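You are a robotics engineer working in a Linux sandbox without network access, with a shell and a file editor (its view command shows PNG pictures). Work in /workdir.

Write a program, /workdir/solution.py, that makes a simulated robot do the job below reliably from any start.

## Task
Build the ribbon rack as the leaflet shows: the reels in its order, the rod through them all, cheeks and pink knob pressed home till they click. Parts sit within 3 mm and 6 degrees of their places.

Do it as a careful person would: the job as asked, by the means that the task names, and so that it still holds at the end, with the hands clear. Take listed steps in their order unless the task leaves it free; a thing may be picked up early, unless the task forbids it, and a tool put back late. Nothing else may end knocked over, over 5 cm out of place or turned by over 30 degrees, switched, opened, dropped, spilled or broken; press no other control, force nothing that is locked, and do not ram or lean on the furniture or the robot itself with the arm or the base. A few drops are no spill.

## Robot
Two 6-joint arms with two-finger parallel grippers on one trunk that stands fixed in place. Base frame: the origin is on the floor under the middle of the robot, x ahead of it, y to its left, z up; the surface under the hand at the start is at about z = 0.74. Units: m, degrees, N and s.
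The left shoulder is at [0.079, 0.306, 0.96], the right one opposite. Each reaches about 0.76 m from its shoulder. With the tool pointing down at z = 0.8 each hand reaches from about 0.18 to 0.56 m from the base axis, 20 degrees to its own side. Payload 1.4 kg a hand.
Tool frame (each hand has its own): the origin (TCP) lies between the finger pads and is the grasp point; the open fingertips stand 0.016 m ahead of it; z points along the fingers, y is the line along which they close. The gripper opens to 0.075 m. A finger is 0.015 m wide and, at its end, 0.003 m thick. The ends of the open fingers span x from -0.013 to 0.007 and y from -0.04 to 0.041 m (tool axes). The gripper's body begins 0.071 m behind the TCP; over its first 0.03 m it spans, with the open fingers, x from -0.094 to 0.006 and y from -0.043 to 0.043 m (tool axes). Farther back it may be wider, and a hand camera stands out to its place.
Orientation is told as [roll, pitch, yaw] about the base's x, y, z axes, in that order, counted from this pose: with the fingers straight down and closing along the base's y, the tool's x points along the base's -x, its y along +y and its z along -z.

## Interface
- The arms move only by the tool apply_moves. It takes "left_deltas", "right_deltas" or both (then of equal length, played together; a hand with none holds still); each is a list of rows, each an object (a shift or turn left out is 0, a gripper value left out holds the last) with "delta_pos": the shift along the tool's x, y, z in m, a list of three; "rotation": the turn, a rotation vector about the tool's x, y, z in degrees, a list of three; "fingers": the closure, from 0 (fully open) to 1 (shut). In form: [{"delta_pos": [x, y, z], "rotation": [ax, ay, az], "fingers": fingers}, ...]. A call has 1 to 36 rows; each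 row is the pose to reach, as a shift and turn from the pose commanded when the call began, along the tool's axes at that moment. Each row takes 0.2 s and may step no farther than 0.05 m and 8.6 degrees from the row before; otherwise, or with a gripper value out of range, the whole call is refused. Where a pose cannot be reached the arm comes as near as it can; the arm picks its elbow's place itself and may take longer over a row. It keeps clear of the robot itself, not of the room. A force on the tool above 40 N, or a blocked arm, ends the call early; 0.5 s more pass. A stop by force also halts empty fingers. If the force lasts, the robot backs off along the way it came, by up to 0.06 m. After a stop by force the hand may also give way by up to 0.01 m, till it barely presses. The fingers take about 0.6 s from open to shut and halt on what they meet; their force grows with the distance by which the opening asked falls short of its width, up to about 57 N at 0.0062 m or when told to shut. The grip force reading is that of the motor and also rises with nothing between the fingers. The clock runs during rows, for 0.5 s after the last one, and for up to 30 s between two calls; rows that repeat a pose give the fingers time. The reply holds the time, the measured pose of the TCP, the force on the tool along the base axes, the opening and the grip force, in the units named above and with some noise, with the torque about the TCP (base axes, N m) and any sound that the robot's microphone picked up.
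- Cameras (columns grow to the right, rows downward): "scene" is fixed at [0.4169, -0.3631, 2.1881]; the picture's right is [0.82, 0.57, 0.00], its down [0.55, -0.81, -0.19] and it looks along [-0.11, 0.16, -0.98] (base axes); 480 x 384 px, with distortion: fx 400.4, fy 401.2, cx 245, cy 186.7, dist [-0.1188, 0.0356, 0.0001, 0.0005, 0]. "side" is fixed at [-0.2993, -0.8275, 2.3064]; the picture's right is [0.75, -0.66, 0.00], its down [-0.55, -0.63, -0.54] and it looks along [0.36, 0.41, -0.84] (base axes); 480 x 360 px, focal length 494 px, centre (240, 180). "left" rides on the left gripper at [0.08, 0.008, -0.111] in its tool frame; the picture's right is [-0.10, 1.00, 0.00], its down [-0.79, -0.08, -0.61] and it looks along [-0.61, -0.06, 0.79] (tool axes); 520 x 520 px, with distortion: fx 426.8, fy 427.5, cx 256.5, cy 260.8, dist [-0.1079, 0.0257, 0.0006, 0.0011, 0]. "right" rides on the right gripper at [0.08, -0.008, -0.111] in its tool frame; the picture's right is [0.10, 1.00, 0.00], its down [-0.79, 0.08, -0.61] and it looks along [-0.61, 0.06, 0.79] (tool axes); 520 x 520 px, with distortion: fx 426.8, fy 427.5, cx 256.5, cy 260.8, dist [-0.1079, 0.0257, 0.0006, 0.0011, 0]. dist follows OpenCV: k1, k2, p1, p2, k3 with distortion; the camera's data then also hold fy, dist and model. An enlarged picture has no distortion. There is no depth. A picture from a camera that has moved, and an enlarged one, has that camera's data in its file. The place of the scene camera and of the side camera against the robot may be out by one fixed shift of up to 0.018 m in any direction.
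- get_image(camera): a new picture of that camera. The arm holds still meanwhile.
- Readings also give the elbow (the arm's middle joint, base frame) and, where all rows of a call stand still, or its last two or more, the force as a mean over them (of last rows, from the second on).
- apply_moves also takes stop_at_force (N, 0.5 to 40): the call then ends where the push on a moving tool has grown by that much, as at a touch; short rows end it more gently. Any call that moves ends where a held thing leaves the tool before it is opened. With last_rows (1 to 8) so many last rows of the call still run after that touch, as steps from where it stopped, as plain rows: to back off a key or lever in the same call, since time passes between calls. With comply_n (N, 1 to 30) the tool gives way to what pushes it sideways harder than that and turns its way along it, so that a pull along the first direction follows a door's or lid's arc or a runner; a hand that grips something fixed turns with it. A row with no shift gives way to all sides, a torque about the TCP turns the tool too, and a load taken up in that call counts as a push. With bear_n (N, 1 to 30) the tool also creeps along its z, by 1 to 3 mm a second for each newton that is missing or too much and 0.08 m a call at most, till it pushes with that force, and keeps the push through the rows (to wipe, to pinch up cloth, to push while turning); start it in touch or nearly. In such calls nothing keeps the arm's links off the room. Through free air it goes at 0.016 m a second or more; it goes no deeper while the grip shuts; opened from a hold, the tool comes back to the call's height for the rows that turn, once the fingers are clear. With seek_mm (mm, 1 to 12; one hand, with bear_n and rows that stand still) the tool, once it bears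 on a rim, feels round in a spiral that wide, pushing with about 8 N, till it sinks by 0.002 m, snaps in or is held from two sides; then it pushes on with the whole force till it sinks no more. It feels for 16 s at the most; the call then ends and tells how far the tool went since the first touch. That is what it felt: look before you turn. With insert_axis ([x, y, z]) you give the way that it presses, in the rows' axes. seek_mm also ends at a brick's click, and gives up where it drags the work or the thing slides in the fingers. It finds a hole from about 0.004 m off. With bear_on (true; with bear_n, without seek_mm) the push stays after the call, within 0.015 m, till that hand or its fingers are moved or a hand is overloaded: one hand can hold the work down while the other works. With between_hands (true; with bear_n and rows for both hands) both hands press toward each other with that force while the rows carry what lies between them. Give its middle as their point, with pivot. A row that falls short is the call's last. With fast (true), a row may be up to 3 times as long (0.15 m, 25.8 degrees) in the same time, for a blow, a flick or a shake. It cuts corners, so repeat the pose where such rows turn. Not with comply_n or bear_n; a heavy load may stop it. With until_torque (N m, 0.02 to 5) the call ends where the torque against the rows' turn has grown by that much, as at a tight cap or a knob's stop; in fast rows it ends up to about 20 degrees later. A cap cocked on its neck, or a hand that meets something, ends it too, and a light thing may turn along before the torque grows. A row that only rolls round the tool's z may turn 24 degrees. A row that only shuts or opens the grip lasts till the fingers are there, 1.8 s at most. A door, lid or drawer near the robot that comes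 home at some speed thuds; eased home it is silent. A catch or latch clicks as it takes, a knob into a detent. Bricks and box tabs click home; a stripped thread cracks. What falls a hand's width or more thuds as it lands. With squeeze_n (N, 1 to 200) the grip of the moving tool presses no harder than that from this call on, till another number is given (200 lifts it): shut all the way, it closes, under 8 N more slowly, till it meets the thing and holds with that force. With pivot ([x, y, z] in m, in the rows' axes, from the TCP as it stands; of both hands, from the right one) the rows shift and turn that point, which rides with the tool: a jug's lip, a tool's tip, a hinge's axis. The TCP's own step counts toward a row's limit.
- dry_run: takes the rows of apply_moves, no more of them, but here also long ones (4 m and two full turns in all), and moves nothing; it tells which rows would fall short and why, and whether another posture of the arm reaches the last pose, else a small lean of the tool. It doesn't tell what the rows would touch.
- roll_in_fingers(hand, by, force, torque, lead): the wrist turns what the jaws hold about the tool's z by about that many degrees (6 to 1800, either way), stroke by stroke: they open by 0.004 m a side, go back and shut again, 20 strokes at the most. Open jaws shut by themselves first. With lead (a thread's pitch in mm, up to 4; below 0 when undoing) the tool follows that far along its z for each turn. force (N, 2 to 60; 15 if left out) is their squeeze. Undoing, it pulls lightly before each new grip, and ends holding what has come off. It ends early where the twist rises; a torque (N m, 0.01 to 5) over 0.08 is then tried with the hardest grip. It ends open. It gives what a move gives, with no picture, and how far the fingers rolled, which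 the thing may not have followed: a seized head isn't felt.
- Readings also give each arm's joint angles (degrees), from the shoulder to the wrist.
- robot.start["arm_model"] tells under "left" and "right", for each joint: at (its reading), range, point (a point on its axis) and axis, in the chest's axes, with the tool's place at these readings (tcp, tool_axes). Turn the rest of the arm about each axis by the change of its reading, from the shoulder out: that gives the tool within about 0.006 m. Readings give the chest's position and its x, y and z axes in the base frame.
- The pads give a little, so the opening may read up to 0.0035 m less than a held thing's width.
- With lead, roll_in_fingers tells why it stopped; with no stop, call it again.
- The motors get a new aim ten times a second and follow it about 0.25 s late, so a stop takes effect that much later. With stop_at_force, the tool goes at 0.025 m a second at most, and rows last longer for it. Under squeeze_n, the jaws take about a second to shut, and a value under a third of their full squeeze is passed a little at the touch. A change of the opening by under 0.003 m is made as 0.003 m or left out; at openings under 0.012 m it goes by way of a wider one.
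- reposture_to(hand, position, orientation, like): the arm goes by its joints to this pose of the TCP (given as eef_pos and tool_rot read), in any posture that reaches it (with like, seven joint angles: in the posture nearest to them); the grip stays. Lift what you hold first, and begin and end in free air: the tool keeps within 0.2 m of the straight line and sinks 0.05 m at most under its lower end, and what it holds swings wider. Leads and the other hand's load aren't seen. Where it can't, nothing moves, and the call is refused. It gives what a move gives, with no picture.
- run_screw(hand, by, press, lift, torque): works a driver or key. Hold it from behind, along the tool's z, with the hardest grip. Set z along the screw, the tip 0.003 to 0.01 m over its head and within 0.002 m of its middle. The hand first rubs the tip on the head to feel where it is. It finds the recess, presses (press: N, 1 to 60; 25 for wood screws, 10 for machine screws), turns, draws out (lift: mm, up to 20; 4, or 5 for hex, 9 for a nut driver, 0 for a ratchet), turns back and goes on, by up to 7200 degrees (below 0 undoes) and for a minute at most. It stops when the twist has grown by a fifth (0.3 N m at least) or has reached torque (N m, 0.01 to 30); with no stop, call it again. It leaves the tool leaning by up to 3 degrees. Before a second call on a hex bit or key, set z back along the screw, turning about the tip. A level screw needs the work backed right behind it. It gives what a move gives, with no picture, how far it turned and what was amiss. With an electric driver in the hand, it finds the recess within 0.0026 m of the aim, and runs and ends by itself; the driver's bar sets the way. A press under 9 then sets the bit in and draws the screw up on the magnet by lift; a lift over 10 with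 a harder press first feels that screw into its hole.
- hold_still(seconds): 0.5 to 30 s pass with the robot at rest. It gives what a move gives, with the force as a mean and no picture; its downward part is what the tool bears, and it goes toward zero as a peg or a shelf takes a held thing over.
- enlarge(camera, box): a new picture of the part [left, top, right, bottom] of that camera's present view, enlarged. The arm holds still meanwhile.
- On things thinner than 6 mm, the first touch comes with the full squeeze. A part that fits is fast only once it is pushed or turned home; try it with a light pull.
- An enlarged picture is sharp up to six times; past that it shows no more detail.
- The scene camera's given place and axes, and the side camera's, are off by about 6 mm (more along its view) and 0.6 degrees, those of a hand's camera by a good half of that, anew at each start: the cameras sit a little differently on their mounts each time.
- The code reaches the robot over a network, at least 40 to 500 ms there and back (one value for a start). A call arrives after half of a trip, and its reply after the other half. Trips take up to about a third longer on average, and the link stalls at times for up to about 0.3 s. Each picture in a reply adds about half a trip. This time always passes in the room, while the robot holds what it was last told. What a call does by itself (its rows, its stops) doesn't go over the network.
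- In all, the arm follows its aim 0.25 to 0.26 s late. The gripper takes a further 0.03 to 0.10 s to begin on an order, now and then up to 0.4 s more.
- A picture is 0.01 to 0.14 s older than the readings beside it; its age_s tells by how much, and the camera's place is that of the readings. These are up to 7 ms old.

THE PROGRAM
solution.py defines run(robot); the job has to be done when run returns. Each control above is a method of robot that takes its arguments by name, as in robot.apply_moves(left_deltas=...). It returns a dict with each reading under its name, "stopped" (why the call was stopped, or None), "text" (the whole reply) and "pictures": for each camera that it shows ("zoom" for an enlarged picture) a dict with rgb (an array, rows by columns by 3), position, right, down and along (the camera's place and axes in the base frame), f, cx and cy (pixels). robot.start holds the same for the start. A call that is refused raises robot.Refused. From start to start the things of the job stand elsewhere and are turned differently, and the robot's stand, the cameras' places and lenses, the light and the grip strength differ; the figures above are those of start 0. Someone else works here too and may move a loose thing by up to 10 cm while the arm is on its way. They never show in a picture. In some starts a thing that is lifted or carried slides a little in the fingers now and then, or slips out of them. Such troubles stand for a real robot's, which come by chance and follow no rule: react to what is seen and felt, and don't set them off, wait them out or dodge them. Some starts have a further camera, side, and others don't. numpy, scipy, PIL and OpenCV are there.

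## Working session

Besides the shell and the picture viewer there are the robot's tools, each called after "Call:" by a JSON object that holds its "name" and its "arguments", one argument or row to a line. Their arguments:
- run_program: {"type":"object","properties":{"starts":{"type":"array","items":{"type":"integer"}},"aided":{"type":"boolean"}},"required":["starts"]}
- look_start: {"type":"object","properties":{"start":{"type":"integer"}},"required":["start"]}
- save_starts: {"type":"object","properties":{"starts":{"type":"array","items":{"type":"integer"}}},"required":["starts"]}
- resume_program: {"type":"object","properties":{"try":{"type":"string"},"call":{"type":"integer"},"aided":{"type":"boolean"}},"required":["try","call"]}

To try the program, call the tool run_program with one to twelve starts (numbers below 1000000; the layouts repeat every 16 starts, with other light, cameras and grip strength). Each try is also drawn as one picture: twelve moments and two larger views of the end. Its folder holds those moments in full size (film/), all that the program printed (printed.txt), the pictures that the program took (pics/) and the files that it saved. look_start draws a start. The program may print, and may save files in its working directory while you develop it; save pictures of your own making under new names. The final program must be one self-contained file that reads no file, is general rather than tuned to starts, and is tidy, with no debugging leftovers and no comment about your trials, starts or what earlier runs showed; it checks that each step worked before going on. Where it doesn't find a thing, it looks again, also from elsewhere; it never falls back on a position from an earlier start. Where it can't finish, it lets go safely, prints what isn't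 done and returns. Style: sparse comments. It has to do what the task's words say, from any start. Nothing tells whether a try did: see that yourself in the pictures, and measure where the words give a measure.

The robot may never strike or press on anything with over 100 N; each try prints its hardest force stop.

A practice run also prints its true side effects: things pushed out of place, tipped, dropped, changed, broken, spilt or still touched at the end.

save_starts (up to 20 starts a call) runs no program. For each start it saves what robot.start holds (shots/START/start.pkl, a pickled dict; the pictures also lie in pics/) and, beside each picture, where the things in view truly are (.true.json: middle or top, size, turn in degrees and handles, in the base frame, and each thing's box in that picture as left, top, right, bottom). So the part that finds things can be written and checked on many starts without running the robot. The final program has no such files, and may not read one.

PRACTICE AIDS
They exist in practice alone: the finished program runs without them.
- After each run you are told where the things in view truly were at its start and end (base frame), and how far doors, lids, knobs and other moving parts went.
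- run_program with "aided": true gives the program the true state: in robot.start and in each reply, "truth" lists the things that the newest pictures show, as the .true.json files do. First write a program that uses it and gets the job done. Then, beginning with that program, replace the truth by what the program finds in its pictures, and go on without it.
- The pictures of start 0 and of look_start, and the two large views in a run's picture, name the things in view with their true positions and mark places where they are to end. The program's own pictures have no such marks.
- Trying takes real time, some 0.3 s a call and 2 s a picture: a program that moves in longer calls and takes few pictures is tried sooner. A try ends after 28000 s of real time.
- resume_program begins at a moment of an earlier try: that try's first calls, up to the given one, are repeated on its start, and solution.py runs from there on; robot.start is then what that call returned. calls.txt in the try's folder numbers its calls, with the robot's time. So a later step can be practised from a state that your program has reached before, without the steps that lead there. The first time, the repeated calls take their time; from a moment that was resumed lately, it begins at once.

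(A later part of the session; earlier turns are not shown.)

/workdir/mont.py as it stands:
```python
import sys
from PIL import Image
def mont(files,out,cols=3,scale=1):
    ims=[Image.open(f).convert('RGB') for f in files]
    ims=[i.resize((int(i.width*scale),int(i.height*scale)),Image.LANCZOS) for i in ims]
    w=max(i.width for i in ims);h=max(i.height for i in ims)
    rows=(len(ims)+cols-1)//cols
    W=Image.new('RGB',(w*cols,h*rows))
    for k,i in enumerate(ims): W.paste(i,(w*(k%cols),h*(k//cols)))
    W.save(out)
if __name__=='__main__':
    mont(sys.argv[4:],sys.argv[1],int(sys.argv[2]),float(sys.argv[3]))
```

```bash
cd /workdir/dev; cat dbg.py off.py mk.sh o.sh; W=150 ./o.sh 019 8 | head -150
```

```text
import pickle, time, traceback
np.set_printoptions(precision=1,suppress=True,linewidth=200)
import os
_out=open(os.environ.get('OUT','out.txt'),'w')
def say(*a): print(f'[{len(TAP.log)-1}]',*[round(float(x),1) if isinstance(x,float) else x for x in a],file=_out,flush=True)
class Tap:
    def __init__(s,robot): s.r=robot;s.start=robot.start;s.log=[('start',{},robot.start)];s.Refused=robot.Refused;globals()['TAP']=s
    def __getattr__(s,name):
        def f(**k):
            r=getattr(s.r,name)(**k);s.log.append((name,k,r))
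            ex=[l for l in r['text'].split('\n') if not l.startswith(('left_','right_','chest','time_s','taken')) and 'allow' not in l and 'times' not in l]
            if ex: say('  !',ex)
            return r
        return f
    def save(s): pickle.dump(s.log,open('log.pkl','wb'));pickle.dump(STATES,open('states.pkl','wb'))
def mmdeg(d): return d*np.r_[[1000]*3,[1/DEG]*3]
def sig(a,b): G=a.motion_on(b);return mmdeg(np.sqrt(np.abs(np.diag(G@a.world.P@G.T))))
def _overlay(view,sets,s=1.5,gamma=0.7):
    im=cv2.resize((255*(view.rgb/255.)**gamma).astype(np.uint8),None,fx=s,fy=s,interpolation=cv2.INTER_CUBIC)
    for e,T in sets:
        if not len(e.points): continue
        px,n,off,w=e.match(T,2)
        for p,o,ww,vg in zip(px,off,w,e.vague):
            cv2.circle(im,tuple(int(v) for v in ((p+.5)*s-.5)*16),12,(0,255,0) if ww>.25 and abs(o)<1.5 else ((255,200,0) if vg else (255,0,0)),-1,cv2.LINE_AA,4)
    return im
STATES={}
KEEP=('local','offset','q','gap','aim','sag','way','fitted','mount','rubbing','lost','reading')
def snap(w): return dict(P=w.P.copy(),things=[dict({k:np.copy(getattr(t,k)) for k in KEEP if hasattr(t,k)},parent=w.things.index(t.parent) if t.parent else None,held=w.things.index(t.held) if getattr(t,'held',None) else None) for t in w.things])
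def unsnap(w,s):
    w.P=s['P'].copy()
    for t,d in zip(w.things,s['things']):
        for k in KEEP:
            if k in d: setattr(t,k,d[k].copy() if d[k].ndim else d[k].item())
        t.parent=None if d['parent'] is None else w.things[d['parent']]
        if isinstance(t,Hand): t.held=None if d['held'] is None else w.things[d['held']];t.solids=hand_solids(round(t.gap*2)/2,t.sign)
_picture=Rig.picture
def _dpicture(self,camera,*a,**k):
    v=_picture(self,camera,*a,**k);STATES[len(TAP.log)-1]=dict(snap(self.world),camera=camera.name,outline=getattr(self,'outline',None));return v
Rig.picture=_dpicture
_track=World.track
def _dtrack(self,view,group,*a,**k):
    before=[t.on(view.camera) for t in group];t0=time.process_time()
    r=_track(self,view,group,*a,**k);n=len(TAP.log)-1
    say(f'      ~{view.camera.name}:',' '.join(f'{t.name}={t.support:.2f}' for t in group if t.support is not None),'moved',mmdeg(gap_of(before[0],group[0].on(view.camera))),f'{time.process_time()-t0:.1f}s')
    view.sets=getattr(view,'sets',[])+[(self.edges(view,t),t.on(view.camera)) for t in group]
    if not os.environ.get('NOOV'): cv2.imwrite(f'ov_{n:03d}.jpg',_overlay(view,view.sets)[...,::-1])
    return r
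World.track=_dtrack

def tool_words(T): return f'yaw {np.degrees(np.arctan2(-T[0,1],T[1,1])):.0f} lean {-np.degrees(np.arcsin(T[2,0])):.0f} slope {np.degrees(np.arcsin(T[2,1])):.0f}'
def TRIAL(): return False
_run=run
def run(robot):
    robot=Tap(robot)
    try: _run(robot)
    except Exception: say(traceback.format_exc(-4))
    finally: robot.save()
def show_clues(clues,place):
    if os.environ.get('NOOV'): return
    c=clues[-1];im=c.view.rgb.copy();w=cv2.resize(c.worth[...,MATERIALS.index(c.part.solids[0].material)],im.shape[1::-1])
    w=np.dstack([(127+127*w).astype(np.uint8)]*3)
    for p in c.view.project(apply(inv(c.T)@place,c.part.points)): 
        for i in (im,w): cv2.circle(i,(int(p[0]),int(p[1])),0,(255,0,255),-1)
    cv2.imwrite(f'clue_{len(TAP.log)-1:03d}.jpg',np.hstack([im,w])[...,::-1])
# offline planner check on the true layouts
import os,sys,pickle,json,time
os.environ['OUT']='/dev/null'
exec(open('/workdir/solution.py').read())
_out=sys.stdout
def layout(s):
    t=json.load(open(f'/workdir/shots/{s}/pics/000_scene.true.json'))['things']+json.load(open(f'/workdir/shots/{s}/pics/000_side.true.json'))['things']
    T={x['name']:x for x in t}
    def F(n): return flat(*T[n]['centre'][:2],(T[n]['yaw']+90)*DEG)
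    rod=T['rack rod'];fr=flat(*rod['centre'][:2],rod['yaw']*DEG)@pose((.091,-.0035,0))
    return F('ribbon rack base'),F('ribbon rack frame parts board') if 'ribbon rack frame parts board' in T else fr,F('ribbon rack reel parts board')
class Fake:
    Refused=Exception
    def __init__(s,n): s.start=pickle.load(open(f'/workdir/shots/{n}/start.pkl','rb'))
def make(s):
    j=Job(Tap(Fake(s)))
    for t,T in zip(j.stands,layout(s)):
        t.local=T;j.outline=np.vstack([j.outline,apply(t.T,t.solids[0].points)[:,:2]])
    return j
_logs={}
def state(run,n):
    """Job in its state at picture n of a run, and that picture."""
    if run not in _logs: _logs[run]=[pickle.load(open(f'/workdir/runs/{run}/{f}.pkl','rb')) for f in ('log','states')]
    L,S=_logs[run];f=Fake.__new__(Fake);f.start=L[0][2];j=Job(Tap(f));unsnap(j.world,S[n]);j.outline=S[n]['outline']
    cam=[t for t in j.world.things if t.name==S[n]['camera'] and not isinstance(t,Hand)][0]
    return j,View(list(L[n][2]['pictures'].values())[0],cam)
def pictures(run): return sorted(pickle.load(open(f'/workdir/runs/{run}/states.pkl','rb')))
if __name__=='__main__':
  for s in map(int,sys.argv[1:]):
    j=make(s);print('== start',s,flush=True);t0=time.time()
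    def draw(goal): j.base.local=inv(j.table.T)@goal
    j.draw_base=draw;j.place_base();t1=time.time()
    for p in j.parts:
        try: hand,hold,w,direct=j.route(p)
        except Setback as e: print(e)
        p.parent,p.local=j.base,p.seat
    print(round(t1-t0,1),round(time.time()-t1,1),flush=True)
#!/bin/bash
# mk.sh [extra files]: debug build; mk.sh final: clean build
cd /workdir/dev; F="geo.py shapes.py see.py kin.py world.py find.py arm.py room.py cell.py job.py"
if [ "$1" = final ]; then cat $F | grep -v '#dbg$' > ../solution.py; else cat $F dbg.py "$@" > ../solution.py; fi
python3 -m py_compile ../solution.py
#!/bin/bash
# o.sh RUN [start]: short log
for d in /workdir/runs/$1_start${2:-*}; do echo "== $d"; grep -v -e '  ~' -e '  lag' -e candidate $d/out.txt | sed 's/ \+/ /g;s/\[ /[/g;s/-0\. /0. /g' | cut -c1-${W:-150}; done
== /workdir/runs/019_start8
[9] station 73 9.8 9.8 [474.4 -48.1] -2 [474.4 -48.1] -2
[9] route right cheek 3.0 3.0 left yaw 6 lean 45 slope 0 9.8 True
[15] grasped right cheek 9.4 [0. -0.4 1.5 0.1 0. -0.1]
[23] hover [2.8 2.6 -1.8 0.2 -0.8 0.3]
[25] fed [-2.1 -0.3 2.4 0.9 -1.3 -0.4]
[26] ! ['heard: snap']
[26] press 10 [0. 6.8 4.1 6. -4.6 0. ]
[31] left [0.3 0.2 0.2 0. -0.2 -0.6]
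[31] route left cheek 0.1 0.1 left yaw 6 lean 21 slope 0 9.8 True
[38] grasped left cheek 9.7 [-1. 0.1 0.4 -0.2 -0.1 0.2]
[46] hover [0.5 0.9 -0.9 0.8 -0.1 0.6]
[48] fed [0.8 0.2 11.8 0. -0.5 0.2]
[53] hover [-3.3 0.7 -3.5 0.7 0.4 -0.6]
[55] fed [-4. 0.2 12.7 -0.2 0.7 -0.5]
[60] hover [-0.1 -0.7 -1.5 0.5 0.3 -0.6]
[62] fed [-2.7 0.1 10.8 -0.1 0. -0.1]
[67] hover [-0.9 0.4 -3.6 0.6 1.2 -0.5]
[69] fed [1. -0.1 0.7 0. -4.5 0.6]
[70] ! ['heard: snap']
[70] press 10 [-0.3 5.5 4.1 0.1 -1.3 -0.4]
[75] left [0.1 -0.5 0.2 0. -0.2 -0.2]
[75] route red reel 0.6 0.6 right yaw 83 lean 15 slope 0 51 True
[83] grasped red reel 51.1 [-1. 1.9 1.3 -0.4 0.2 -0.2]
[89] hover [-0.2 1.8 -1.8 0.3 0.4 0.2]
[90] led [-0.1 0. 1.3 -0.5 -0.4 -0.1]
[91] fed [1.6 0.5 2.2 0.2 -0.5 -0.2]
[95] left [-0.1 0.1 0.9 0.3 0. 0.1]
[95] route yellow reel 0.2 0.2 right yaw 82 lean 21 slope 0 51 True
[101] grasped yellow reel 51.1 [0.5 0.1 -1.4 -0.1 0.4 0. ]
[107] hover [0.5 -1.6 -2.7 -0.2 0.1 0. ]
[108] led [-1.2 -0.4 -0.4 -0.1 0. 0.1]
[109] fed [0.3 0.8 0.2 0.3 0.1 0.2]
[113] left [0.2 0. 0.4 0.4 0. 0.1]
[113] route green reel 0.0 0.0 right yaw 83 lean 16 slope 0 51 True
[119] grasped green reel 51.1 [0. 0.4 0.6 0.2 0.2 -0.2]
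[125] hover [0.9 -0.4 1.1 -0.1 0.3 -0.2]
[126] led [-1.8 0.2 0.6 -0.3 0.1 -0.1]
[127] fed [0.2 1.3 0.4 -0.6 -0.1 0. ]
[131] left [0.3 0.5 0.5 0.5 0. 0.1]
[131] route blue reel 0.0 0.0 right yaw 84 lean 16 slope -0 51 True
[137] grasped blue reel 50.7 [-0.8 -0.7 0. -0.1 -0.1 0.4]
[143] hover [-0.5 0.2 0.3 -0.4 0.3 0.3]
[144] led [-1.3 -0.6 -0.1 -0.1 0.1 0. ]
[145] fed [0.1 -0.2 0.7 -0.2 -0.1 0. ]
[149] left [0.2 -0.1 0.6 0.5 0. 0.1]
[149] route purple reel 0.0 0.0 right yaw 83 lean 15 slope -0 51 True
[155] grasped purple reel 51.1 [1.8 -0.2 0.6 -0.1 0.1 0. ]
[161] hover [1.6 0.7 -0.8 -0.1 0. -0.1]
[162] led [-1.1 1.2 29.2 -0.1 0.3 -0.1]
[163] led [-3. -0.1 1.2 0.2 0.9 -0.3]
[164] fed [-1.6 -0.5 1.9 0.1 1. -0.2]
[168] left [0.1 -0.1 0.6 0.5 0. 0. ]
[168] route knob 10.1 10.1 left yaw -84 lean 10 slope 0 24 False
[175] grasped knob 25.4 [1.2 0.2 0.3 0.1 0.3 -0.2]
[176] lay knob 8.1 [379. 54.8 750.7] [-8.8 4.7 0. ] yaw -28 lean 10 slope -0
[184] laid knob [-0.1 -2.3 -0.1 -4.7 0.2 -0.9]
[184] route rod 1.2 1.2 left yaw -84 lean 25 slope 0 24 True
[186] SETBACK the rod is not where it was
[196] seek rod [380.3 346.7] 83 -35 [370.7 356.9 780.2] [-2.7 9.6 0.8]
[198] close 98 [372.7 353.5 783.5] [-2.6 9.6 1.4]
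[200] seek rod [360. 360.] 112 -36 [373.5 353.2 779.2] [-2.7 9.6 0.6]
[202] close 77 [372.8 354.1 784.7] [-2.7 9.5 1.6]
[204] seek rod [600. 360.] 14 0 [392.2 274.3 759.5] [-2.9 9.6 0.4]
[205] seek rod [360. 120.] 78 -35 [373.8 351.5 782.7] [-2.6 9.6 1.3]
[207] close 68 [373.6 352.8 783.9] [-2.6 9.5 1.5]
[207] found table [373.8 354.4 782.3] [-2.6 9.5 1.5]
[207] station 42 2.3 2.3 [481.8 -53.4] -2 [481.8 -53.4] -2
[207] route rod 1.3 1.3 left yaw -74 lean 21 slope -0 24 True
[213] grasped rod 22.6 [0.5 0.5 -0.8 -0.1 0. 0.1]
[218] aim [-1.4 0.7 -2.6] [-1.7 0.7 -2.2 0.1 0.2 0.1]
[221] aim [-3.9 -3.5 -1.6] [-3.4 -3.5 -1.8 0. 0.5 -0.1]
[224] aim [-0.1 -3. -0.2] [0.2 -3. -0.2 0. 0. -0.1]
[226] fed 180 [-4.5 200.3 -3.3 1.6 0.3 1.5] base [1.3 -7.2 -0.6]
[229] aim [1.5 0.6 5.9] [2. 0.6 2.9 -0.8 -0.2 -0.1]
[232] aim [-1.1 -1.6 1. ] [-1.3 -1.6 -1.4 -0.6 0.2 0.1]
[234] fed 180 [0.8 182.4 -0.9 0. 0.3 -0.4] base [0.2 -1.7 0.1]
[236] fed 145 [1.2 155.4 -0.2 0.6 0.5 -0.4] base [-0.6 -7.4 0.3]
[238] fed 145 [-0.8 148. 0.5 0.6 0.2 0.2] base [0.5 -1.7 0.2]
[240] fed 110 [-2.9 109.3 -0.5 0.1 0.5 0.7] base [0.3 3.1 -0.4]
[242] fed 75 [-1.3 91. -2.7 3.5 0.7 0.6] base [0.2 -1.3 0.2]
[245] fed 75 [-1.9 93.1 -4.2 2.9 0.6 0.8] base [0. 0.1 0. ]
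[248] fed 75 [-1.5 91.8 -3.5 2.8 0.6 0.6] base [0.1 -0.3 0. ]
[251] fed 75 [-1.8 92.2 -3.8 2.8 0.3 0.8] base [0. -0.5 0. ]
[254] fed 75 [-3.5 85.8 -0.8 0.9 0.7 1.2] base [0.2 -0.6 -0.5]
[256] fed 75 [-2.5 81.8 -0.8 0.8 0.4 0.6] base [-0.2 0.2 -0.2]
[258] fed 45 [-1.5 52.3 0. 1.3 0.8 0.3] base [0.1 0.4 0.4]
[260] fed 12 [-1.1 28.2 0.5 1.9 0.4 0.3] base [1.8 -5.8 0.3]
[263] fed 12 [-1.3 28.6 1.2 3. 0.8 0.8] base [-1. -0.4 -0.3]
[266] fed 12 [-0.6 23.1 0.6 2.1 0.6 0.1] base [-0.5 -0.4 0.1]
[269] fed 12 [-0.6 21.7 0.5 2. 0.4 -0.1] base [-0.1 0.4 0. ]
[271] fed -3 [-0.3 6.3 0.4 2.1 0.6 -0.1] base [0.1 0.4 0.1]
[275] left [-0.1 0.1 1.3 -0.5 0. 0.2]
[275] route knob 2.2 2.2 right yaw -29 lean 10 slope -0 24 True
[282] grasped knob 22.2 [-0.3 -0.3 0. 0.1 0.3 0.2]
[293] grasped rod 22.6 [-7.2 0.5 -2. -0.4 0.4 1. ]
[295] aim [0.1 0.7 -0.9] [0.1 0.7 -0.9 0.2 0.3 -0.1]
[297] SETBACK the knob does not sit in the fingers
[311] lay knob 8.5 [422.8 -432.7 759.4] [-7.3 -6.8 0. ] yaw 43 lean 1 slope 0
[319] laid knob [-1.7 -0.6 0.1 -4.6 0.5 -0.5]
[319] route knob 2.2 2.2 right yaw 42 lean 10 slope -0 24 True
[325] grasped knob 22.2 [-1.2 -0.1 0.9 0.2 -0.2 -0.1]
[337] grasped rod 22.6 [-0.7 -2.2 3.2 -0.3 0.1 0.3]
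[339] aim [0.6 2.3 -0.1] [0.4 2.3 0. -0.3 0.1 -0.8]
[341] SETBACK the knob does not sit in the fingers
[355] lay knob inf [406.7 -437.9 759.3] [-7. 7.1 0. ] yaw -45 lean -1 slope 0
[355] SETBACK there is no place to lay the knob
[364] lay knob inf [350.6 -424.9 759.3] [-1.6 9.9 0. ] yaw -80 lean -1 slope 0
[364] SETBACK there is no place to lay the knob
```

```bash
cd /workdir; grep -A14 '^\[29[5]\]   aim' runs/019_start8/out.txt | cut -c1-170; ls runs/019_start8 | head -5; python3 mont.py /tmp/m.png 3 0.7 runs/019_start8/ov_{185,186,283,295,297,341}.jpg 2>&1 | tail -1; ls runs/019_start8/ov_* | sed 's/.*ov_//' | tr '\n' ' '
```

```text
[295]   aim [ 0.1  0.7 -0.9] [ 0.1  0.7 -0.9  0.2  0.3 -0.1]
[297]       ~right: base=0.91 right cheek=0.88 blue reel=0.87 purple reel=0.82 moved [ 0.5  0.4  0.4 -0.   0.2 -0.4] 0.7s
[297]       ~right: knob=0.00 moved [ 0. -0. -0. -0.  0.  0.] 0.1s
[297]       ~right: knob=0.13 moved [ 0.1 -0.1 -0.1 -0.   0.   0. ] 0.1s
[297]       ~right: knob=0.38 moved [ 0.1 -0.5 -0.1 -0.  -0.  -0. ] 0.1s
[297] SETBACK the knob does not sit in the fingers
[300]      lag left [ 0.1  4.9 -3.8  7.8  1.1  0.2] [-0.  -0.5 -0.9  1.4 -0.  -0. ]
[302]      lag right [-0.5  1.1 -2.3  1.7 -1.3 -0. ] [-0.7 -0.2  0.3 -0.1 -0.  -0.7]
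[305] candidate base 84 [482. -70.] 0
[305]       ~scene: base=0.96 red reel=0.85 green reel=0.83 blue reel=1.00 moved [ 3.  -2.1 -0.   0.  -0.  -2.9] 0.3s
[306]       ~scene: base=0.86 right cheek=1.00 left cheek=1.00 red reel=0.80 yellow reel=0.40 green reel=0.78 blue reel=1.00 purple reel=0.60 rod=0.51 moved [-0.  -0.2  0
[307] candidate frame board 90 [485. 251.] 6
[307]       ~scene: frame board=0.97 moved [-0.4  1.2 -0.1 -0.   0.   0.6] 0.0s
[308]       ~scene: frame board=0.66 moved [ 0.1 -0.5  0.   0.   0.   0. ] 0.1s
[309] candidate reel board 77 [ 464. -337.] -6
calls.txt
clue_196.jpg
clue_198.jpg
clue_200.jpg
clue_202.jpg
FileNotFoundError: [Errno 2] No such file or directory: 'runs/019_start8/ov_185.jpg'
002.jpg 003.jpg 004.jpg 005.jpg 006.jpg 007.jpg 008.jpg 009.jpg 011.jpg 013.jpg 018.jpg 020.jpg 022.jpg 023.jpg 025.jpg 031.jpg 034.jpg 036.jpg 041.jpg 043.jpg 045.jpg 046.jpg 048.jpg 052.jpg 053.jpg 055.jpg 059.jpg 060.jpg 062.jpg 066.jpg 067.jpg 069.jpg 075.jpg 078.jpg 080.jpg 086.jpg 089.jpg 091.jpg 095.jpg 097.jpg 099.jpg 104.jpg 107.jpg 109.jpg 113.jpg 115.jpg 117.jpg 122.jpg 125.jpg 127.jpg 131.jpg 133.jpg 135.jpg 140.jpg 143.jpg 145.jpg 149.jpg 151.jpg 153.jpg 158.jpg 161.jpg 164.jpg 168.jpg 171.jpg 173.jpg 178.jpg 184.jpg 186.jpg 188.jpg 189.jpg 190.jpg 191.jpg 192.jpg 193.jpg 194.jpg 195.jpg 198.jpg 202.jpg 207.jpg 209.jpg 211.jpg 216.jpg 218.jpg 221.jpg 224.jpg 226.jpg 229.jpg 232.jpg 234.jpg 236.jpg 238.jpg 240.jpg 242.jpg 245.jpg 248.jpg 251.jpg 254.jpg 256.jpg 258.jpg 260.jpg 263.jpg 266.jpg 269.jpg 271.jpg 275.jpg 278.jpg 280.jpg 285.jpg 287.jpg 289.jpg 295.jpg 297.jpg 305.jpg 306.jpg 307.jpg 308.jpg 309.jpg 310.jpg 311.jpg 313.jpg 319.jpg 321.jpg 323.jpg 329.jpg 331.jpg 333.jpg 339.jpg 341.jpg 349.jpg 350.jpg 351.jpg 352.jpg 353.jpg 354.jpg 355.jpg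 358.jpg 359.jpg 360.jpg 361.jpg 362.jpg 363.jpg 364.jpg 
```

```bash
cd /workdir; python3 mont.py /tmp/m.png 3 0.75 runs/019_start8/ov_{184,186,287,295,297,341}.jpg
```

```text
(no output)
```

View /tmp/m.png

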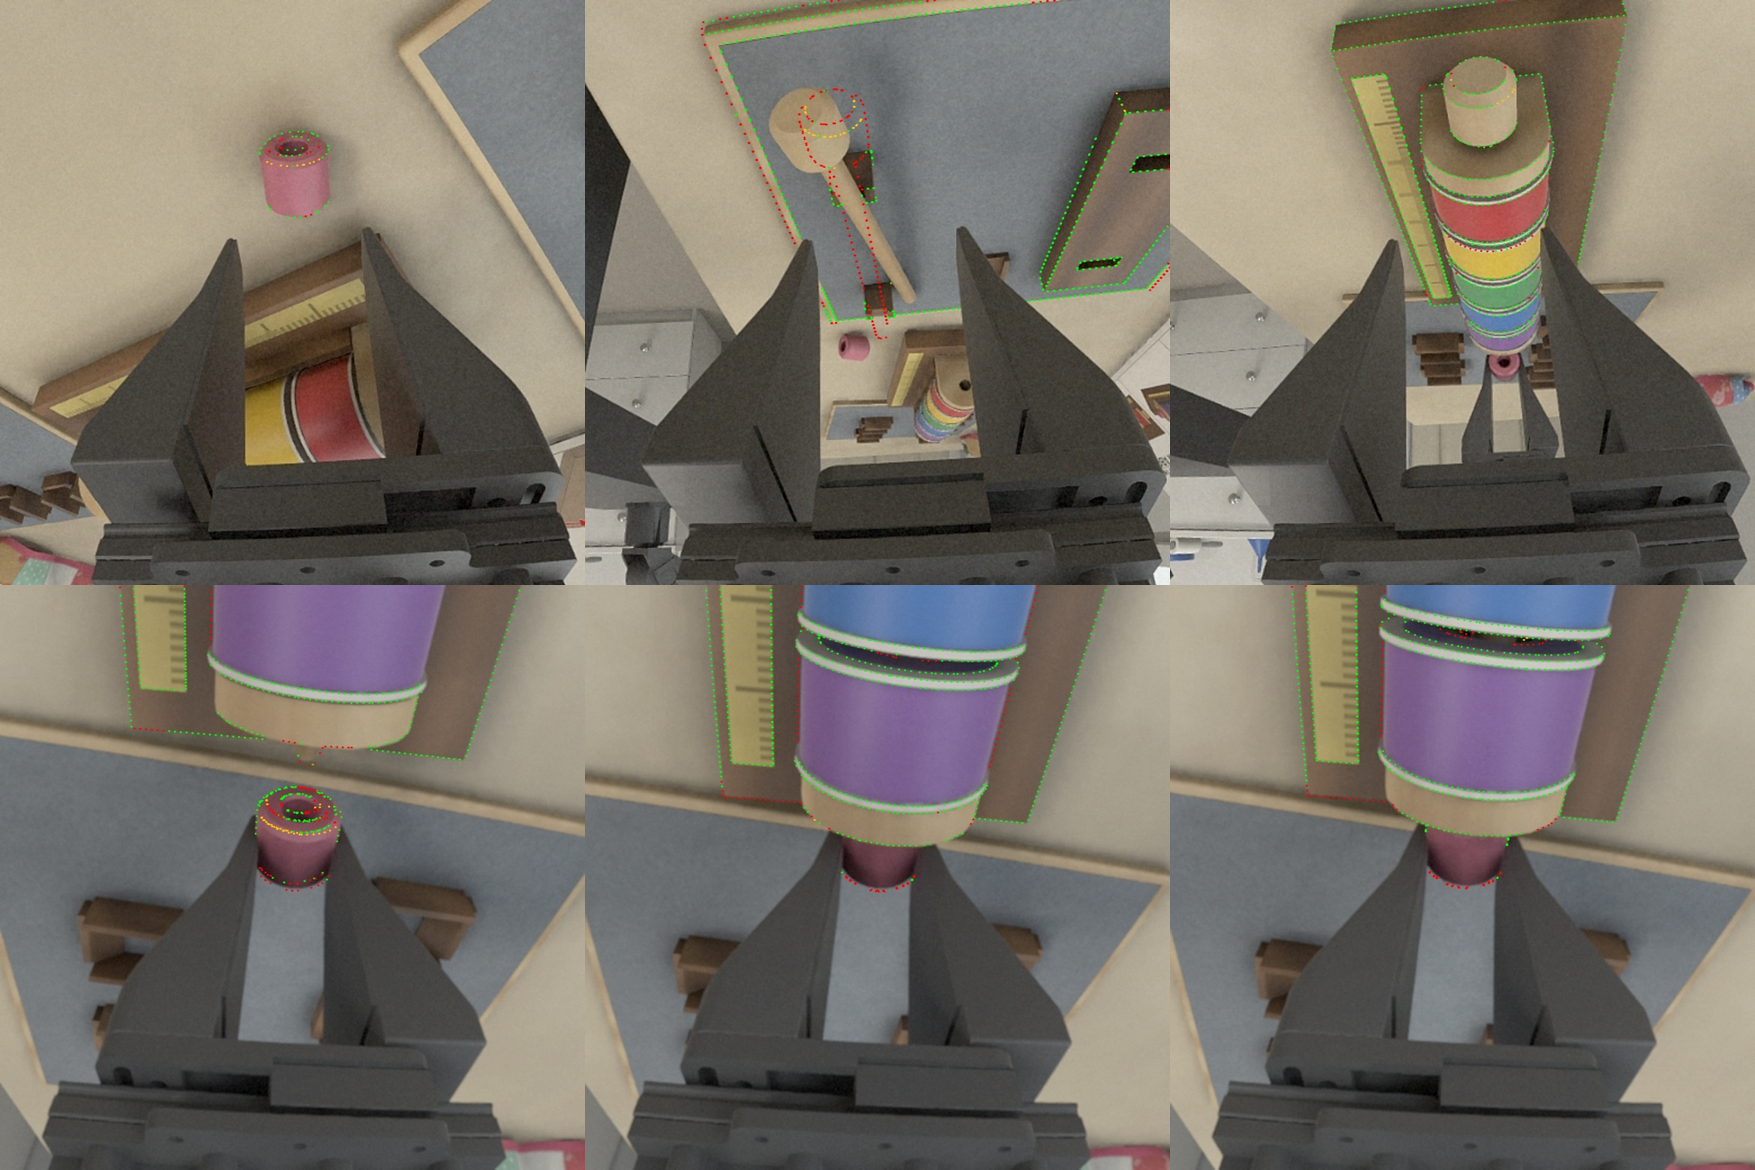

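```bash
cd /workdir/dev; for s in 11 13 14; do W=130 ./o.sh 019 $s | grep -v -e ' led ' -e 'reel' | awk '/hover|fed|left/ && !/fed [0-9-]/ && NR>40 {next} {print}' | head -75; done
```

```text
== /workdir/runs/019_start11
[9] station 97 11.2 11.2 [514.7 30. ] 2 [514.7 30. ] 2
[9] route right cheek 1.7 1.7 left yaw 18 lean 40 slope 0 9.8 True
[15] grasped right cheek 9.5 [-1.9 1. -0.2 -0.3 0. 0.1]
[23] hover [0.6 0.4 2.5 0.6 0.6 -0.4]
[26] fed [0.4 0.4 1.7 0. -2.8 0. ]
[27] ! ['heard: snap']
[27] press 10 [0.1 6.7 3. 6.1 -2.4 -0.4]
[32] left [0.1 0.2 0.3 0.3 -0.2 -0.7]
[32] route left cheek 0.0 0.0 left yaw 18 lean 16 slope 0 9.8 True
[39] grasped left cheek 9.5 [-0.6 -1.8 -0.8 0.2 -0.4 0.2]
[47] hover [-1.2 0. -0.5 0. -2.2 -0.1]
[49] fed [-2.4 0.3 12.2 -0.3 0.4 -0.2]
[54] hover [1. -2.1 -1.8 0.3 -0.6 0. ]
[56] fed [-3.8 0.3 12.1 -0.8 1. -0.3]
[61] hover [-0.2 -0.8 -3.2 0.2 0.2 -0.1]
[63] fed [7.3 0.4 12.4 -0.3 -1.8 0.7]
[68] hover [0.7 0.3 -0.8 0.1 -0.1 -0.1]
[70] fed [-2.3 0.2 12.3 -0.3 0.5 0.4]
[75] hover [1.1 -1. 1. 0.3 -0.4 0. ]
[77] fed [2.9 0.2 12.3 -0.3 -1. 0.5]
[82] hover [0.3 0.4 -0.8 0.2 -0.1 -0.3]
[84] fed [0.4 0. 1.5 0. -0.1 0.4]
[85] ! ['heard: snap']
[85] press 10 [-0.5 5.6 3.1 -1.2 -0.7 -0.5]
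[90] left [0.2 -0.5 0.1 0.2 0. 0.2]
[103] hover [-0.5 -0.4 -0.3 -0.8 0.4 0.2]
[105] fed [1.1 1. 5.3 0. -0.4 -0.1]
[109] left [-0.4 0.4 0.6 0.3 0. 0.4]
[121] hover [-1.4 1.7 0.4 0.1 0.4 0.2]
[123] fed [0.4 1.1 1.3 0.5 0. 0.1]
[127] left [0. 0.1 0.7 0.2 0. 0.1]
[139] hover [-0.2 -0.7 -0.3 0.1 0.3 -0.2]
[141] fed [0.1 1. 0.6 0. -0.5 0.2]
[145] left [-0.1 0.7 0.8 0.4 0. 0.2]
[157] hover [-0.5 0.1 0.4 0. 0.2 -0.1]
[159] fed [0. 0.3 0.8 -0.2 -0.2 -0.1]
[163] left [0. 0.2 0.9 0.3 0. 0.2]
[175] hover [0.7 -1.7 -0.5 0.3 0. -0.1]
[178] fed [-1. 0.2 1.5 0.8 0.6 0.2]
[190] grasped knob 25.5 [-2.1 1.7 0.1 -0.3 -0.2 0. ]
[191] lay knob 6.7 [360.4 57.7 750.9] [-8.5 5.2 0. ] yaw -31 lean 10 slope 0
[199] laid knob [-1.8 -0.1 -0.3 -4.9 0. 0.5]
[205] grasped rod 22.7 [1.1 1.7 0.1 -0.1 -0.2 0.1]
[210] aim [0.6 -1.2 1.9] [1.5 -1.2 1.9 0. -0.4 -0.2]
[212] fed 180 [-8.1 196.2 -5.8 2. 0.3 1.5] base [1.8 -2.5 -0.9]
[215] aim [3.4 -2. 6.3] [2.3 -2. 1.9 -1.2 -0.5 0.3]
[218] aim [-3.1 -2.9 1.6] [-2.5 -2.9 -2.4 -1.1 0.6 -0.2]
[221] aim [-2. 0.1 -4.7] [-2.2 0.1 -3.4 0.4 0.3 0. ]
[224] aim [0. -0.7 -0.3] [0.3 -0.7 -1. -0.2 0.1 -0.1]
[226] fed 180 [-0.8 181.8 -1. 0.1 0.2 0.2] base [0.5 -2.3 -0.2]
[228] fed 145 [-1.5 152.9 1.6 0.2 -0.3 0.3] base [1.7 -6.1 0. ]
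[230] fed 110 [-1.6 114.4 1.1 0.2 0.2 0.4] base [-0.2 -4. 0.1]
[232] fed 75 [-0.4 74.9 2.5 0.1 0.2 -0.1] base [0.2 0.8 0.3]
[234] fed 45 [-0.3 47.8 2. 0.7 -0.2 0. ] base [-0.1 0.6 0. ]
[236] fed 12 [-1.1 14.5 1.1 0.5 -0.2 0.3] base [0.1 0.2 -0.1]
[238] fed -3 [-0.8 1.8 0.6 0.5 0.4 0.4] base [0.4 -0.2 -0.1]
[242] route knob 3.0 3.0 right yaw 149 lean 15 slope 0 24 True
[250] grasped knob 22.4 [-0.2 0.1 0.3 0.2 -0.1 0.1]
[259] grasped rod 22.7 [2.7 0.5 0.3 -0.1 0.2 0.1]
[261] SETBACK the knob does not sit in the fingers
[275] lay knob 6.8 [460.2 -342.9 759.4] [-0.8 -10. 0. ] yaw -94 lean 15 slope -0
[283] laid knob [-0.2 -2.6 1.9 0. 0.1 -0.6]
[283] route knob 2.9 2.9 right yaw -95 lean 35 slope 0 24 True
[289] grasped knob 22.0 [-0.6 0.7 0. -0.1 0.1 0.5]
[299] grasped rod 22.7 [2.1 0.1 2. 0.1 -0.2 -0.3]
[301] aim [-3.1 -3.4 -3.4] [-3.1 -3.4 -1.5 -9.2 0.9 0. ]
[304] aim [1.1 -0.4 2.5] [1. -0.4 2.4 0.2 -0.1 -0.2]
[307] aim [-1.9 -1.9 -5.8] [-1.9 -1.9 -5.8 -0.1 0.6 0.1]
[310] SETBACK the knob does not sit in the fingers
[324] lay knob inf [363.3 -378.6 759.4] [9.4 3.4 0. ] yaw 20 lean 44 slope 1
[324] SETBACK there is no place to lay the knob
[333] lay knob inf [363.5 -370.1 759.5] [10. 0.9 0. ] yaw 5 lean 44 slope 1
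[333] SETBACK there is no place to lay the knob
[343] lay knob inf [417.8 -376.3 759.5] [3.1 9.5 0. ] yaw 72 lean 44 slope 1
== /workdir/runs/019_start13
[9] station 143 14.7 14.7 [426.6 60.7] 2 [426.6 60.7] 2
[9] route right cheek 0.1 0.1 left yaw 12 lean 20 slope 1 9.8 True
[15] grasped right cheek 9.6 [-0.5 -0.7 0.5 -0.1 0. 0.1]
[23] hover [0.9 0.9 -0.1 0.1 -0.4 0.3]
[25] fed [-0.1 0.1 11.8 -0.1 -0.8 -0.5]
[30] hover [-0.4 2. -0.9 0.4 0.3 0.3]
[31] ! ['heard: snap']
[32] fed [0.7 0.5 0.4 0.2 -0.3 0. ]
[36] left [0.3 0.4 -0.3 -0.6 -0.6 -0.4]
[36] route left cheek 0.0 0.0 left yaw 12 lean 15 slope 1 9.8 True
[43] grasped left cheek 9.6 [-0.4 -1.4 -0.6 -0.2 0. 0.2]
[51] hover [-0.1 2. -3.8 0.6 -0.6 -0.4]
[53] fed [0.3 0.4 12. -0.4 3.4 -0.1]
[58] hover [-1.4 -0.1 -2.4 0.4 1.2 -0.6]
[60] fed [0.3 0.3 1.9 -0.3 0.2 0.8]
[61] ! ['heard: snap']
[61] press 10 [-0.2 4.7 3.5 -0.2 -1. -0.6]
[66] left [0.1 -0.2 -0.2 0.3 -0.3 0.8]
[79] hover [0.1 -2.7 -1.6 -0.4 0.2 -0.2]
[81] fed [-1.1 1.4 1.3 0.4 -0.5 -0.3]
[85] left [-0.2 0.3 1. 0.4 0. 0.3]
[97] hover [-0.1 -2.2 0.5 -0.3 0.1 -0.3]
[99] fed [-0.1 0.6 0.2 0.7 -0.4 0.1]
[103] left [-0.1 -0.1 0.6 0.4 0. 0.1]
[115] hover [-1.6 -1.1 0.4 0.2 0.1 -0.1]
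[117] fed [-0.2 0.3 0.4 0.3 -0.5 0. ]
[121] left [-0.1 0. 0.7 0.4 0. 0. ]
[133] hover [-1.7 -0.1 -0.5 -0.3 -0.2 0.1]
[135] fed [-0.2 0.2 0.8 0.1 -0.4 0. ]
[139] left [-0.1 0.4 0.9 0.3 0. 0.1]
[151] hover [-1.6 1.4 1.7 0.2 -0.3 0.2]
[154] fed [-1.7 -0.2 2.1 0.3 0.3 0.2]
[158] left [-0.1 0.6 0.8 0.5 0. 0.1]
[158] route knob 13.0 13.0 left yaw -78 lean 10 slope -0 24 False
[165] grasped knob 25.5 [0.1 0.5 0.3 -0.1 0.1 0.2]
[166] lay knob 11.4 [328.6 194.4 751.9] [1. 9.9 0. ] yaw -96 lean 10 slope 0
[174] laid knob [-0.4 0.9 0.3 2.2 0. 0.3]
[174] route rod inf 15.4 left yaw -79 lean 15 slope 0 10 False
[180] grasped rod 8.6 [-0.2 0.2 0.8 0. 0. 0. ]
[181] lay rod 13.4 [240.5 268.3 751.6] [-2. 9.8 0.3] yaw -79 lean 13 slope -0
[189] laid rod [-4. 0.4 -0.6 2.7 0.3 -0.5]
[193] SETBACK the rod is not where it was
[203] seek rod [236. 268.9] 66 30 [281.2 69.8 752.1] [2.1 -9.8 0.3]
[205] SETBACK a pose was out of reach
[215] seek rod [236. 268.9] 53 31 [241.5 272.7 753.5] [-1.7 9.8 0.4]
[217] SETBACK a pose was out of reach
[227] seek rod [236. 268.9] 62 30 [279.7 78.1 752.1] [1.9 -9.8 -0.2]
[229] close 37 [275.1 78.5 752.1] [1.5 -9.9 0.1]
[231] seek rod [360. 360.] 41 19 [281.2 81.5 753.1] [2.1 -9.8 0.4]
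[233] SETBACK a pose was out of reach
[243] seek rod [271.3 78.8] 67 16 [243.3 267.8 753.7] [-1.8 9.8 0.4]
[245] SETBACK a pose was out of reach
== /workdir/runs/019_start14
[9] station 141 12.4 12.4 [482.3 17.4] 6 [482.3 17.4] 6
[9] route right cheek 1.5 1.5 left yaw 8 lean 40 slope 1 9.8 True
[15] grasped right cheek 9.5 [-1.1 -0.7 0.5 0.1 0. 0. ]
[23] hover [0.3 0.7 -0.6 0.5 1.5 -0.3]
[25] fed [0. 0.6 1.9 0.4 -0.3 0.1]
[26] ! ['heard: snap']
[26] press 10 [0.3 6.4 3.8 4.1 -2.9 -0.4]
[31] left [0.4 0. 0.2 0. -0.1 -0.8]
[31] route left cheek 0.0 0.0 left yaw 8 lean 16 slope 0 9.8 True
[38] grasped left cheek 9.7 [1.3 -0.6 -0.1 0.3 -0.3 0.2]
[46] hover [-0.3 -0.5 0.5 0.4 -0.5 -0.6]
[48] fed [-2.9 0.1 12.3 0. 0.5 0.2]
[53] hover [0.2 -0.7 0.2 0.4 0. -0.4]
[55] fed [0.3 -0.3 1.5 0.5 -0.1 0.3]
[56] ! ['heard: snap']
[56] press 10 [-0.7 5.3 3.1 -0.7 -1.4 -0.3]
[61] left [-0.2 -0.2 0.5 0.2 -0.6 0.5]
[74] hover [-1.4 0.3 0.3 0.1 0.4 -0.1]
[76] fed [1.3 0.8 1.5 0.3 -0.7 -0.1]
[80] left [-0.2 0.4 0.9 0.2 0. 0.1]
[92] hover [-1.1 0.5 0.3 -0.1 -0.1 -0.3]
[94] fed [-0.1 0.5 0.5 0.3 -0.4 -0.2]
[98] left [-0.1 0.1 0.9 0.2 0. 0.1]
[110] hover [-2.5 1.7 0.5 0.1 -0.1 -0.1]
[112] fed [-0.4 3.7 17.7 1.6 -0.2 -0.4]
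[117] hover [-1.1 0.9 -0.6 0. 0.1 0.1]
[119] fed [0. 0.9 0.2 0.4 -0.3 0.1]
[123] left [0.1 0.4 0.3 0.5 0. 0.2]
[135] hover [-1.3 -1.9 -0.3 -0.1 0.1 -0.1]
[137] fed [-0.2 0.3 0.5 0.1 -0.3 -0.1]
[141] left [-0.1 0.6 0.3 0.5 0. 0.1]
[153] hover [-0.8 -1.7 -2.8 -0.2 0.1 -0.4]
[156] fed [-2.3 -0.2 2. 0.6 0.5 0. ]
[160] left [0. 0.1 0.9 0.5 0. 0. ]
[160] route knob 10.8 10.8 left yaw -83 lean 10 slope -0 24 False
[167] grasped knob 25.4 [0.5 -0.6 -0.2 -0.3 0. -0.1]
[168] lay knob 5.8 [336.3 63.8 751.8] [-7.1 -7. 0. ] yaw 45 lean 10 slope 0
[177] laid knob [0.5 1.9 0. -5. 0.2 0.5]
[177] route rod 3.2 3.2 left yaw -83 lean 25 slope -10 24 True
[184] grasped rod 22.7 [0.4 -0.9 0.7 0.1 0. -0.5]
[189] SETBACK the rod does not sit in the fingers
[200] lay rod inf [314. 143.9 751.4] [1.6 9.9 0.3] yaw -99 lean 22 slope -10
[200] SETBACK there is no place to lay the rod
[209] lay rod inf [369.8 209.4 759.7] [-3. -9.5 0.3] yaw 72 lean 22 slope -10
[209] SETBACK there is no place to lay the rod
[219] lay rod inf [281.2 175.7 751.4] [-1.6 9.9 0.3] yaw -81 lean 22 slope -10
[219] SETBACK there is no place to lay the rod
[228] lay rod inf [356.2 148.5 751.4] [-1.7 9.8 0.3] yaw -80 lean 22 slope -10
[228] SETBACK there is no place to lay the rod
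```

```bash
cd /workdir; ls runs/019_start14/ov_1[78]* runs/019_start13/ov_1[89]* runs/019_start11/ov_2[456]* | sed 's/.*start//' | tr '\n' ' '; python3 mont.py /tmp/m.png 4 0.6 runs/019_start14/ov_{163,179,181,187,189}.jpg runs/019_start13/ov_{189,193}.jpg runs/019_start11/ov_{253,261,301,310}.jpg runs/019_start8/ov_171.jpg
```

```text
11/ov_242.jpg 11/ov_246.jpg 11/ov_248.jpg 11/ov_253.jpg 11/ov_255.jpg 11/ov_257.jpg 11/ov_261.jpg 11/ov_269.jpg 13/ov_183.jpg 13/ov_189.jpg 13/ov_191.jpg 13/ov_193.jpg 13/ov_195.jpg 13/ov_196.jpg 13/ov_197.jpg 13/ov_198.jpg 13/ov_199.jpg 14/ov_171.jpg 14/ov_177.jpg 14/ov_180.jpg 14/ov_182.jpg 14/ov_187.jpg 14/ov_189.jpg Traceback (most recent call last):
  File "/workdir/mont.py", line 12, in <module>
    mont(sys.argv[4:],sys.argv[1],int(sys.argv[2]),float(sys.argv[3]))
    ~~~~^^^^^^^^^^^^^^^^^^^^^^^^^^^^^^^^^^^^^^^^^^^^^^^^^^^^^^^^^^^^^^
  File "/workdir/mont.py", line 4, in mont
    ims=[Image.open(f).convert('RGB') for f in files]
         ~~~~~~~~~~^^^
    fp = builtins.open(filename, "rb")
FileNotFoundError: [Errno 2] No such file or directory: 'runs/019_start14/ov_179.jpg'
```

```bash
cd /workdir; python3 mont.py /tmp/m.png 4 0.6 runs/019_start14/ov_{180,182,187,189}.jpg runs/019_start13/ov_{189,191,193}.jpg runs/019_start11/ov_{253,261,301,310}.jpg runs/019_start8/ov_171.jpg
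```

```text
(no output)
```

View /tmp/m.png

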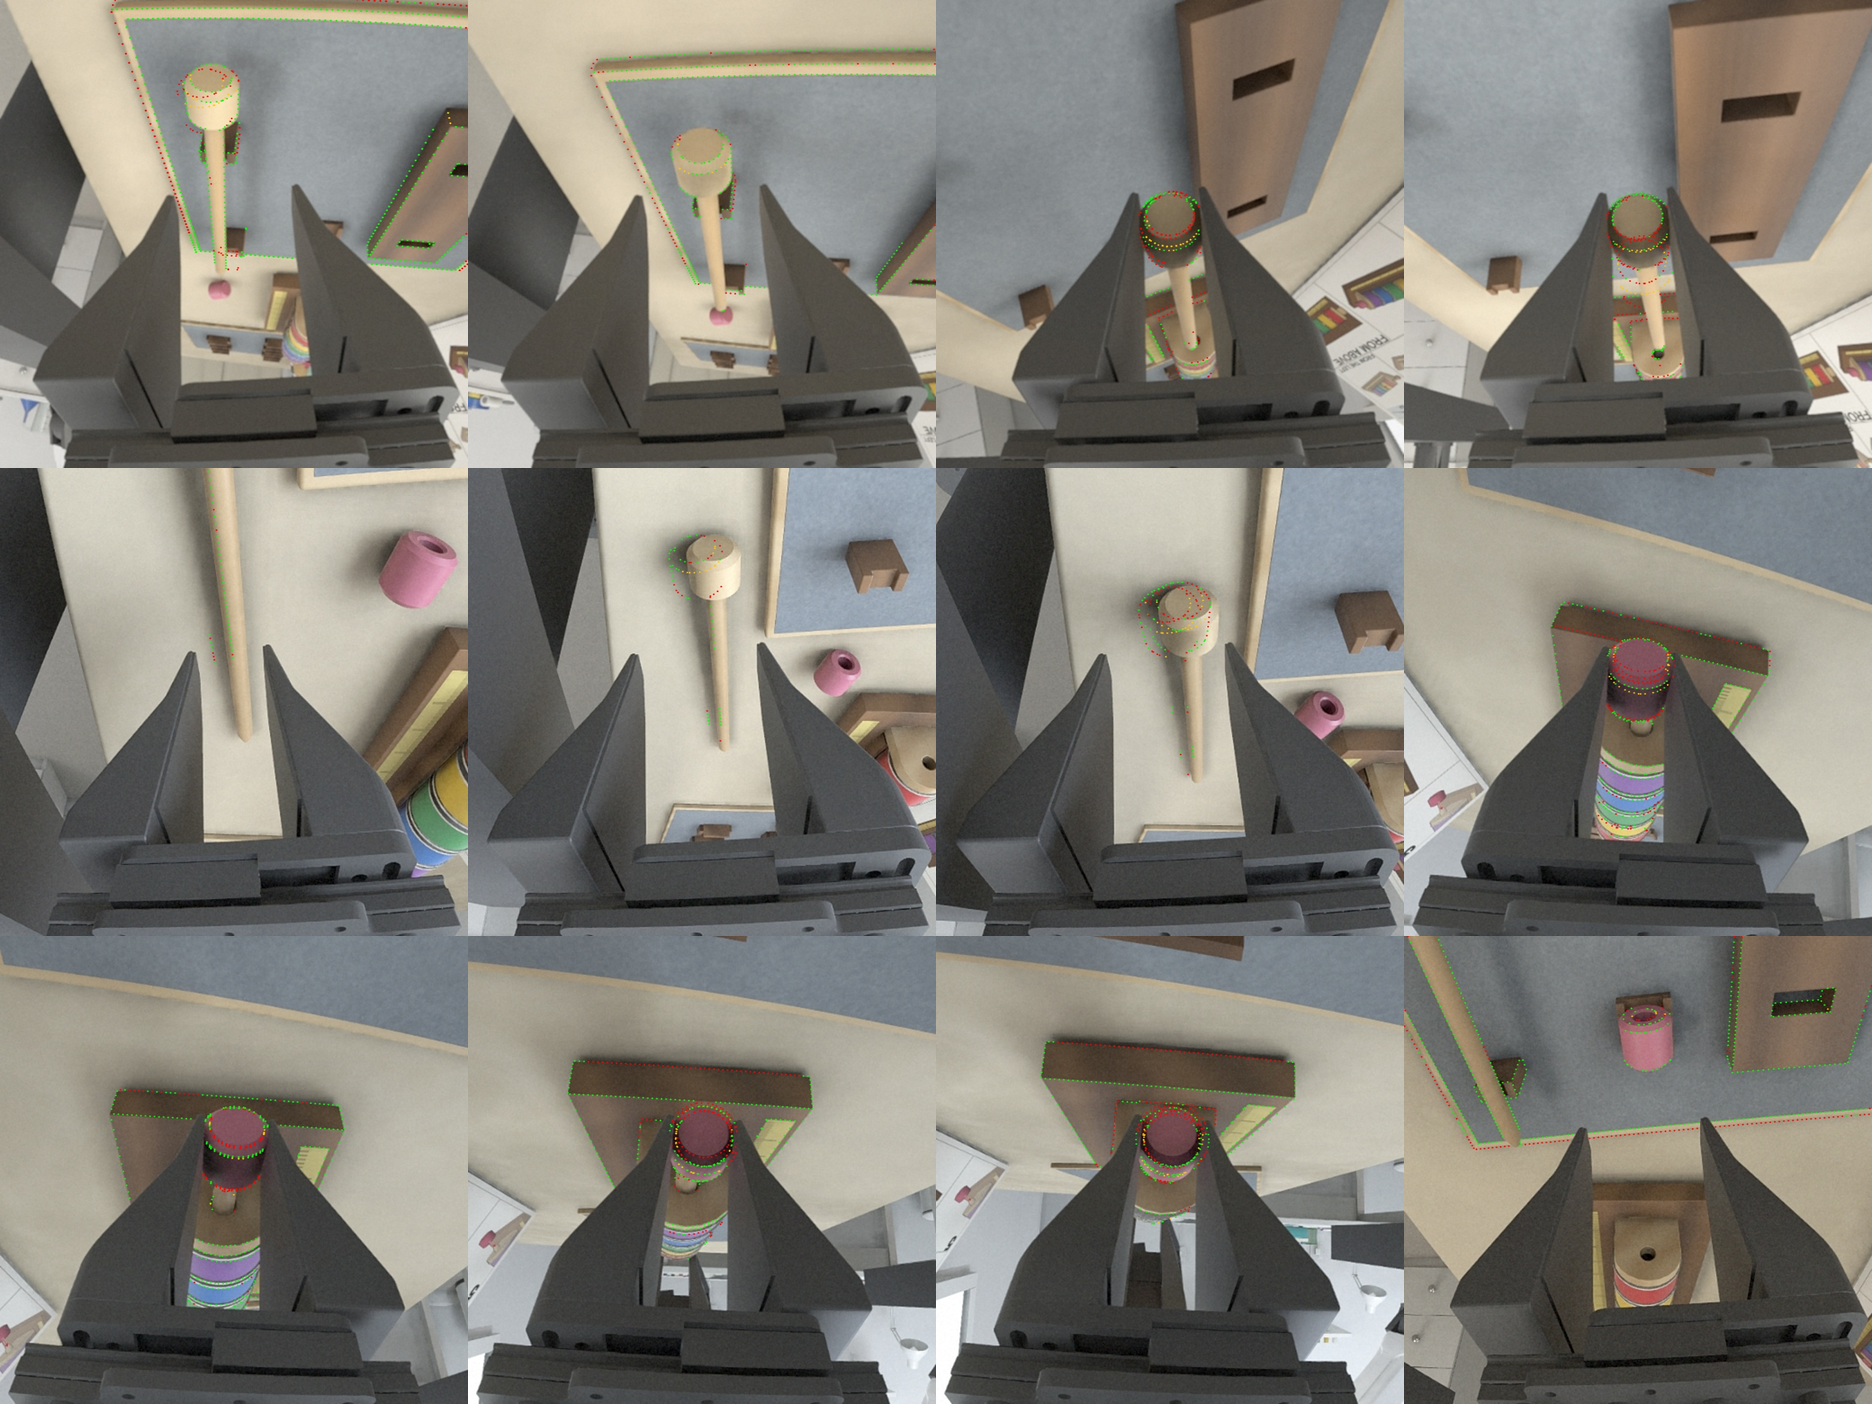

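```bash
cd /workdir; grep -h -o "heard: [a-z ,]*" runs/01[5-9]*/out.txt | sort | uniq -c; grep -E '^\[4[2-8]\]' runs/019_start4/out.txt | cut -c1-260; grep -B12 -A6 'heard: pop' runs/019_start0/out.txt | grep -v '~' | cut -c1-200
cat > /tmp/a.py <<'E'
import pickle,numpy as np,cv2
def pic(run,n): 
    L=pickle.load(open(f'/workdir/runs/{run}/log.pkl','rb'));return np.array(list(L[n][2]['pictures'].values())[0]['rgb'])
def crop(im,x,y,h,s=4): return cv2.resize((255*(im[max(y-h,0):max(y-h,0)+2*h,max(x-h,0):max(x-h,0)+2*h]/255.)**.7).astype(np.uint8),(600,600),interpolation=cv2.INTER_CUBIC)
a=[crop(pic('019_start8',171),268,115,60),crop(pic('019_start8',173),262,170,70),crop(pic('019_start13',189),465,110,55),crop(pic('019_start8',295),265,215,65),crop(pic('019_start11',261),262,235,70),crop(pic('019_start14',187),262,260,90)]
cv2.imwrite('/tmp/m.png',np.vstack([np.hstack(a[:3]),np.hstack(a[3:])])[...,::-1])
E
python3 /tmp/a.py
```

```text
      1 heard: pop
     16 heard: snap
[42]   press 14 [ 0.3  8.1  3.5  2.  -2.1  1.2]
[43]   ! ['heard: snap']
[43]   press 14 [0.8 7.4 4.7 0.3 0.3 1.5]
[46]   ! ["left hand out of reach, approached as far as the arm can: row 1 (row 1: the arm can't take that pose from this posture; short by 0.0 m and 3.0 degrees)"]
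[47] SETBACK a pose was out of reach
[97] candidate base 69 [278. 560.] 30
[99] candidate base 50 [395. 848.] -6
[101]      lag right [ -4.1   7.8 -14.    5.7  -1.8   0.8] [ 3.4 -0.  -0.5 -0.1  0.   0.8]
[102] candidate base 51 [608. 719.] -12
[104]      lag right [-0.4  0.2 -1.6  1.8 -2.9  0.2] [ 1.2  0.2  1.7 -3.7  0.  -0. ]
[105] candidate base 48 [542. 848.] -6
[106]   ! ['heard: pop']
[106]      lag right [-0.3  3.5 -4.2  3.4  0.6  0.1] [-2.6 -1.2 -0.3  2.9 -0.   0. ]
[107] candidate base 49 [ 779. -499.] 48
[107] SETBACK the base is nowhere to be seen
[111] candidate base 68 [278. 569.] 30
```

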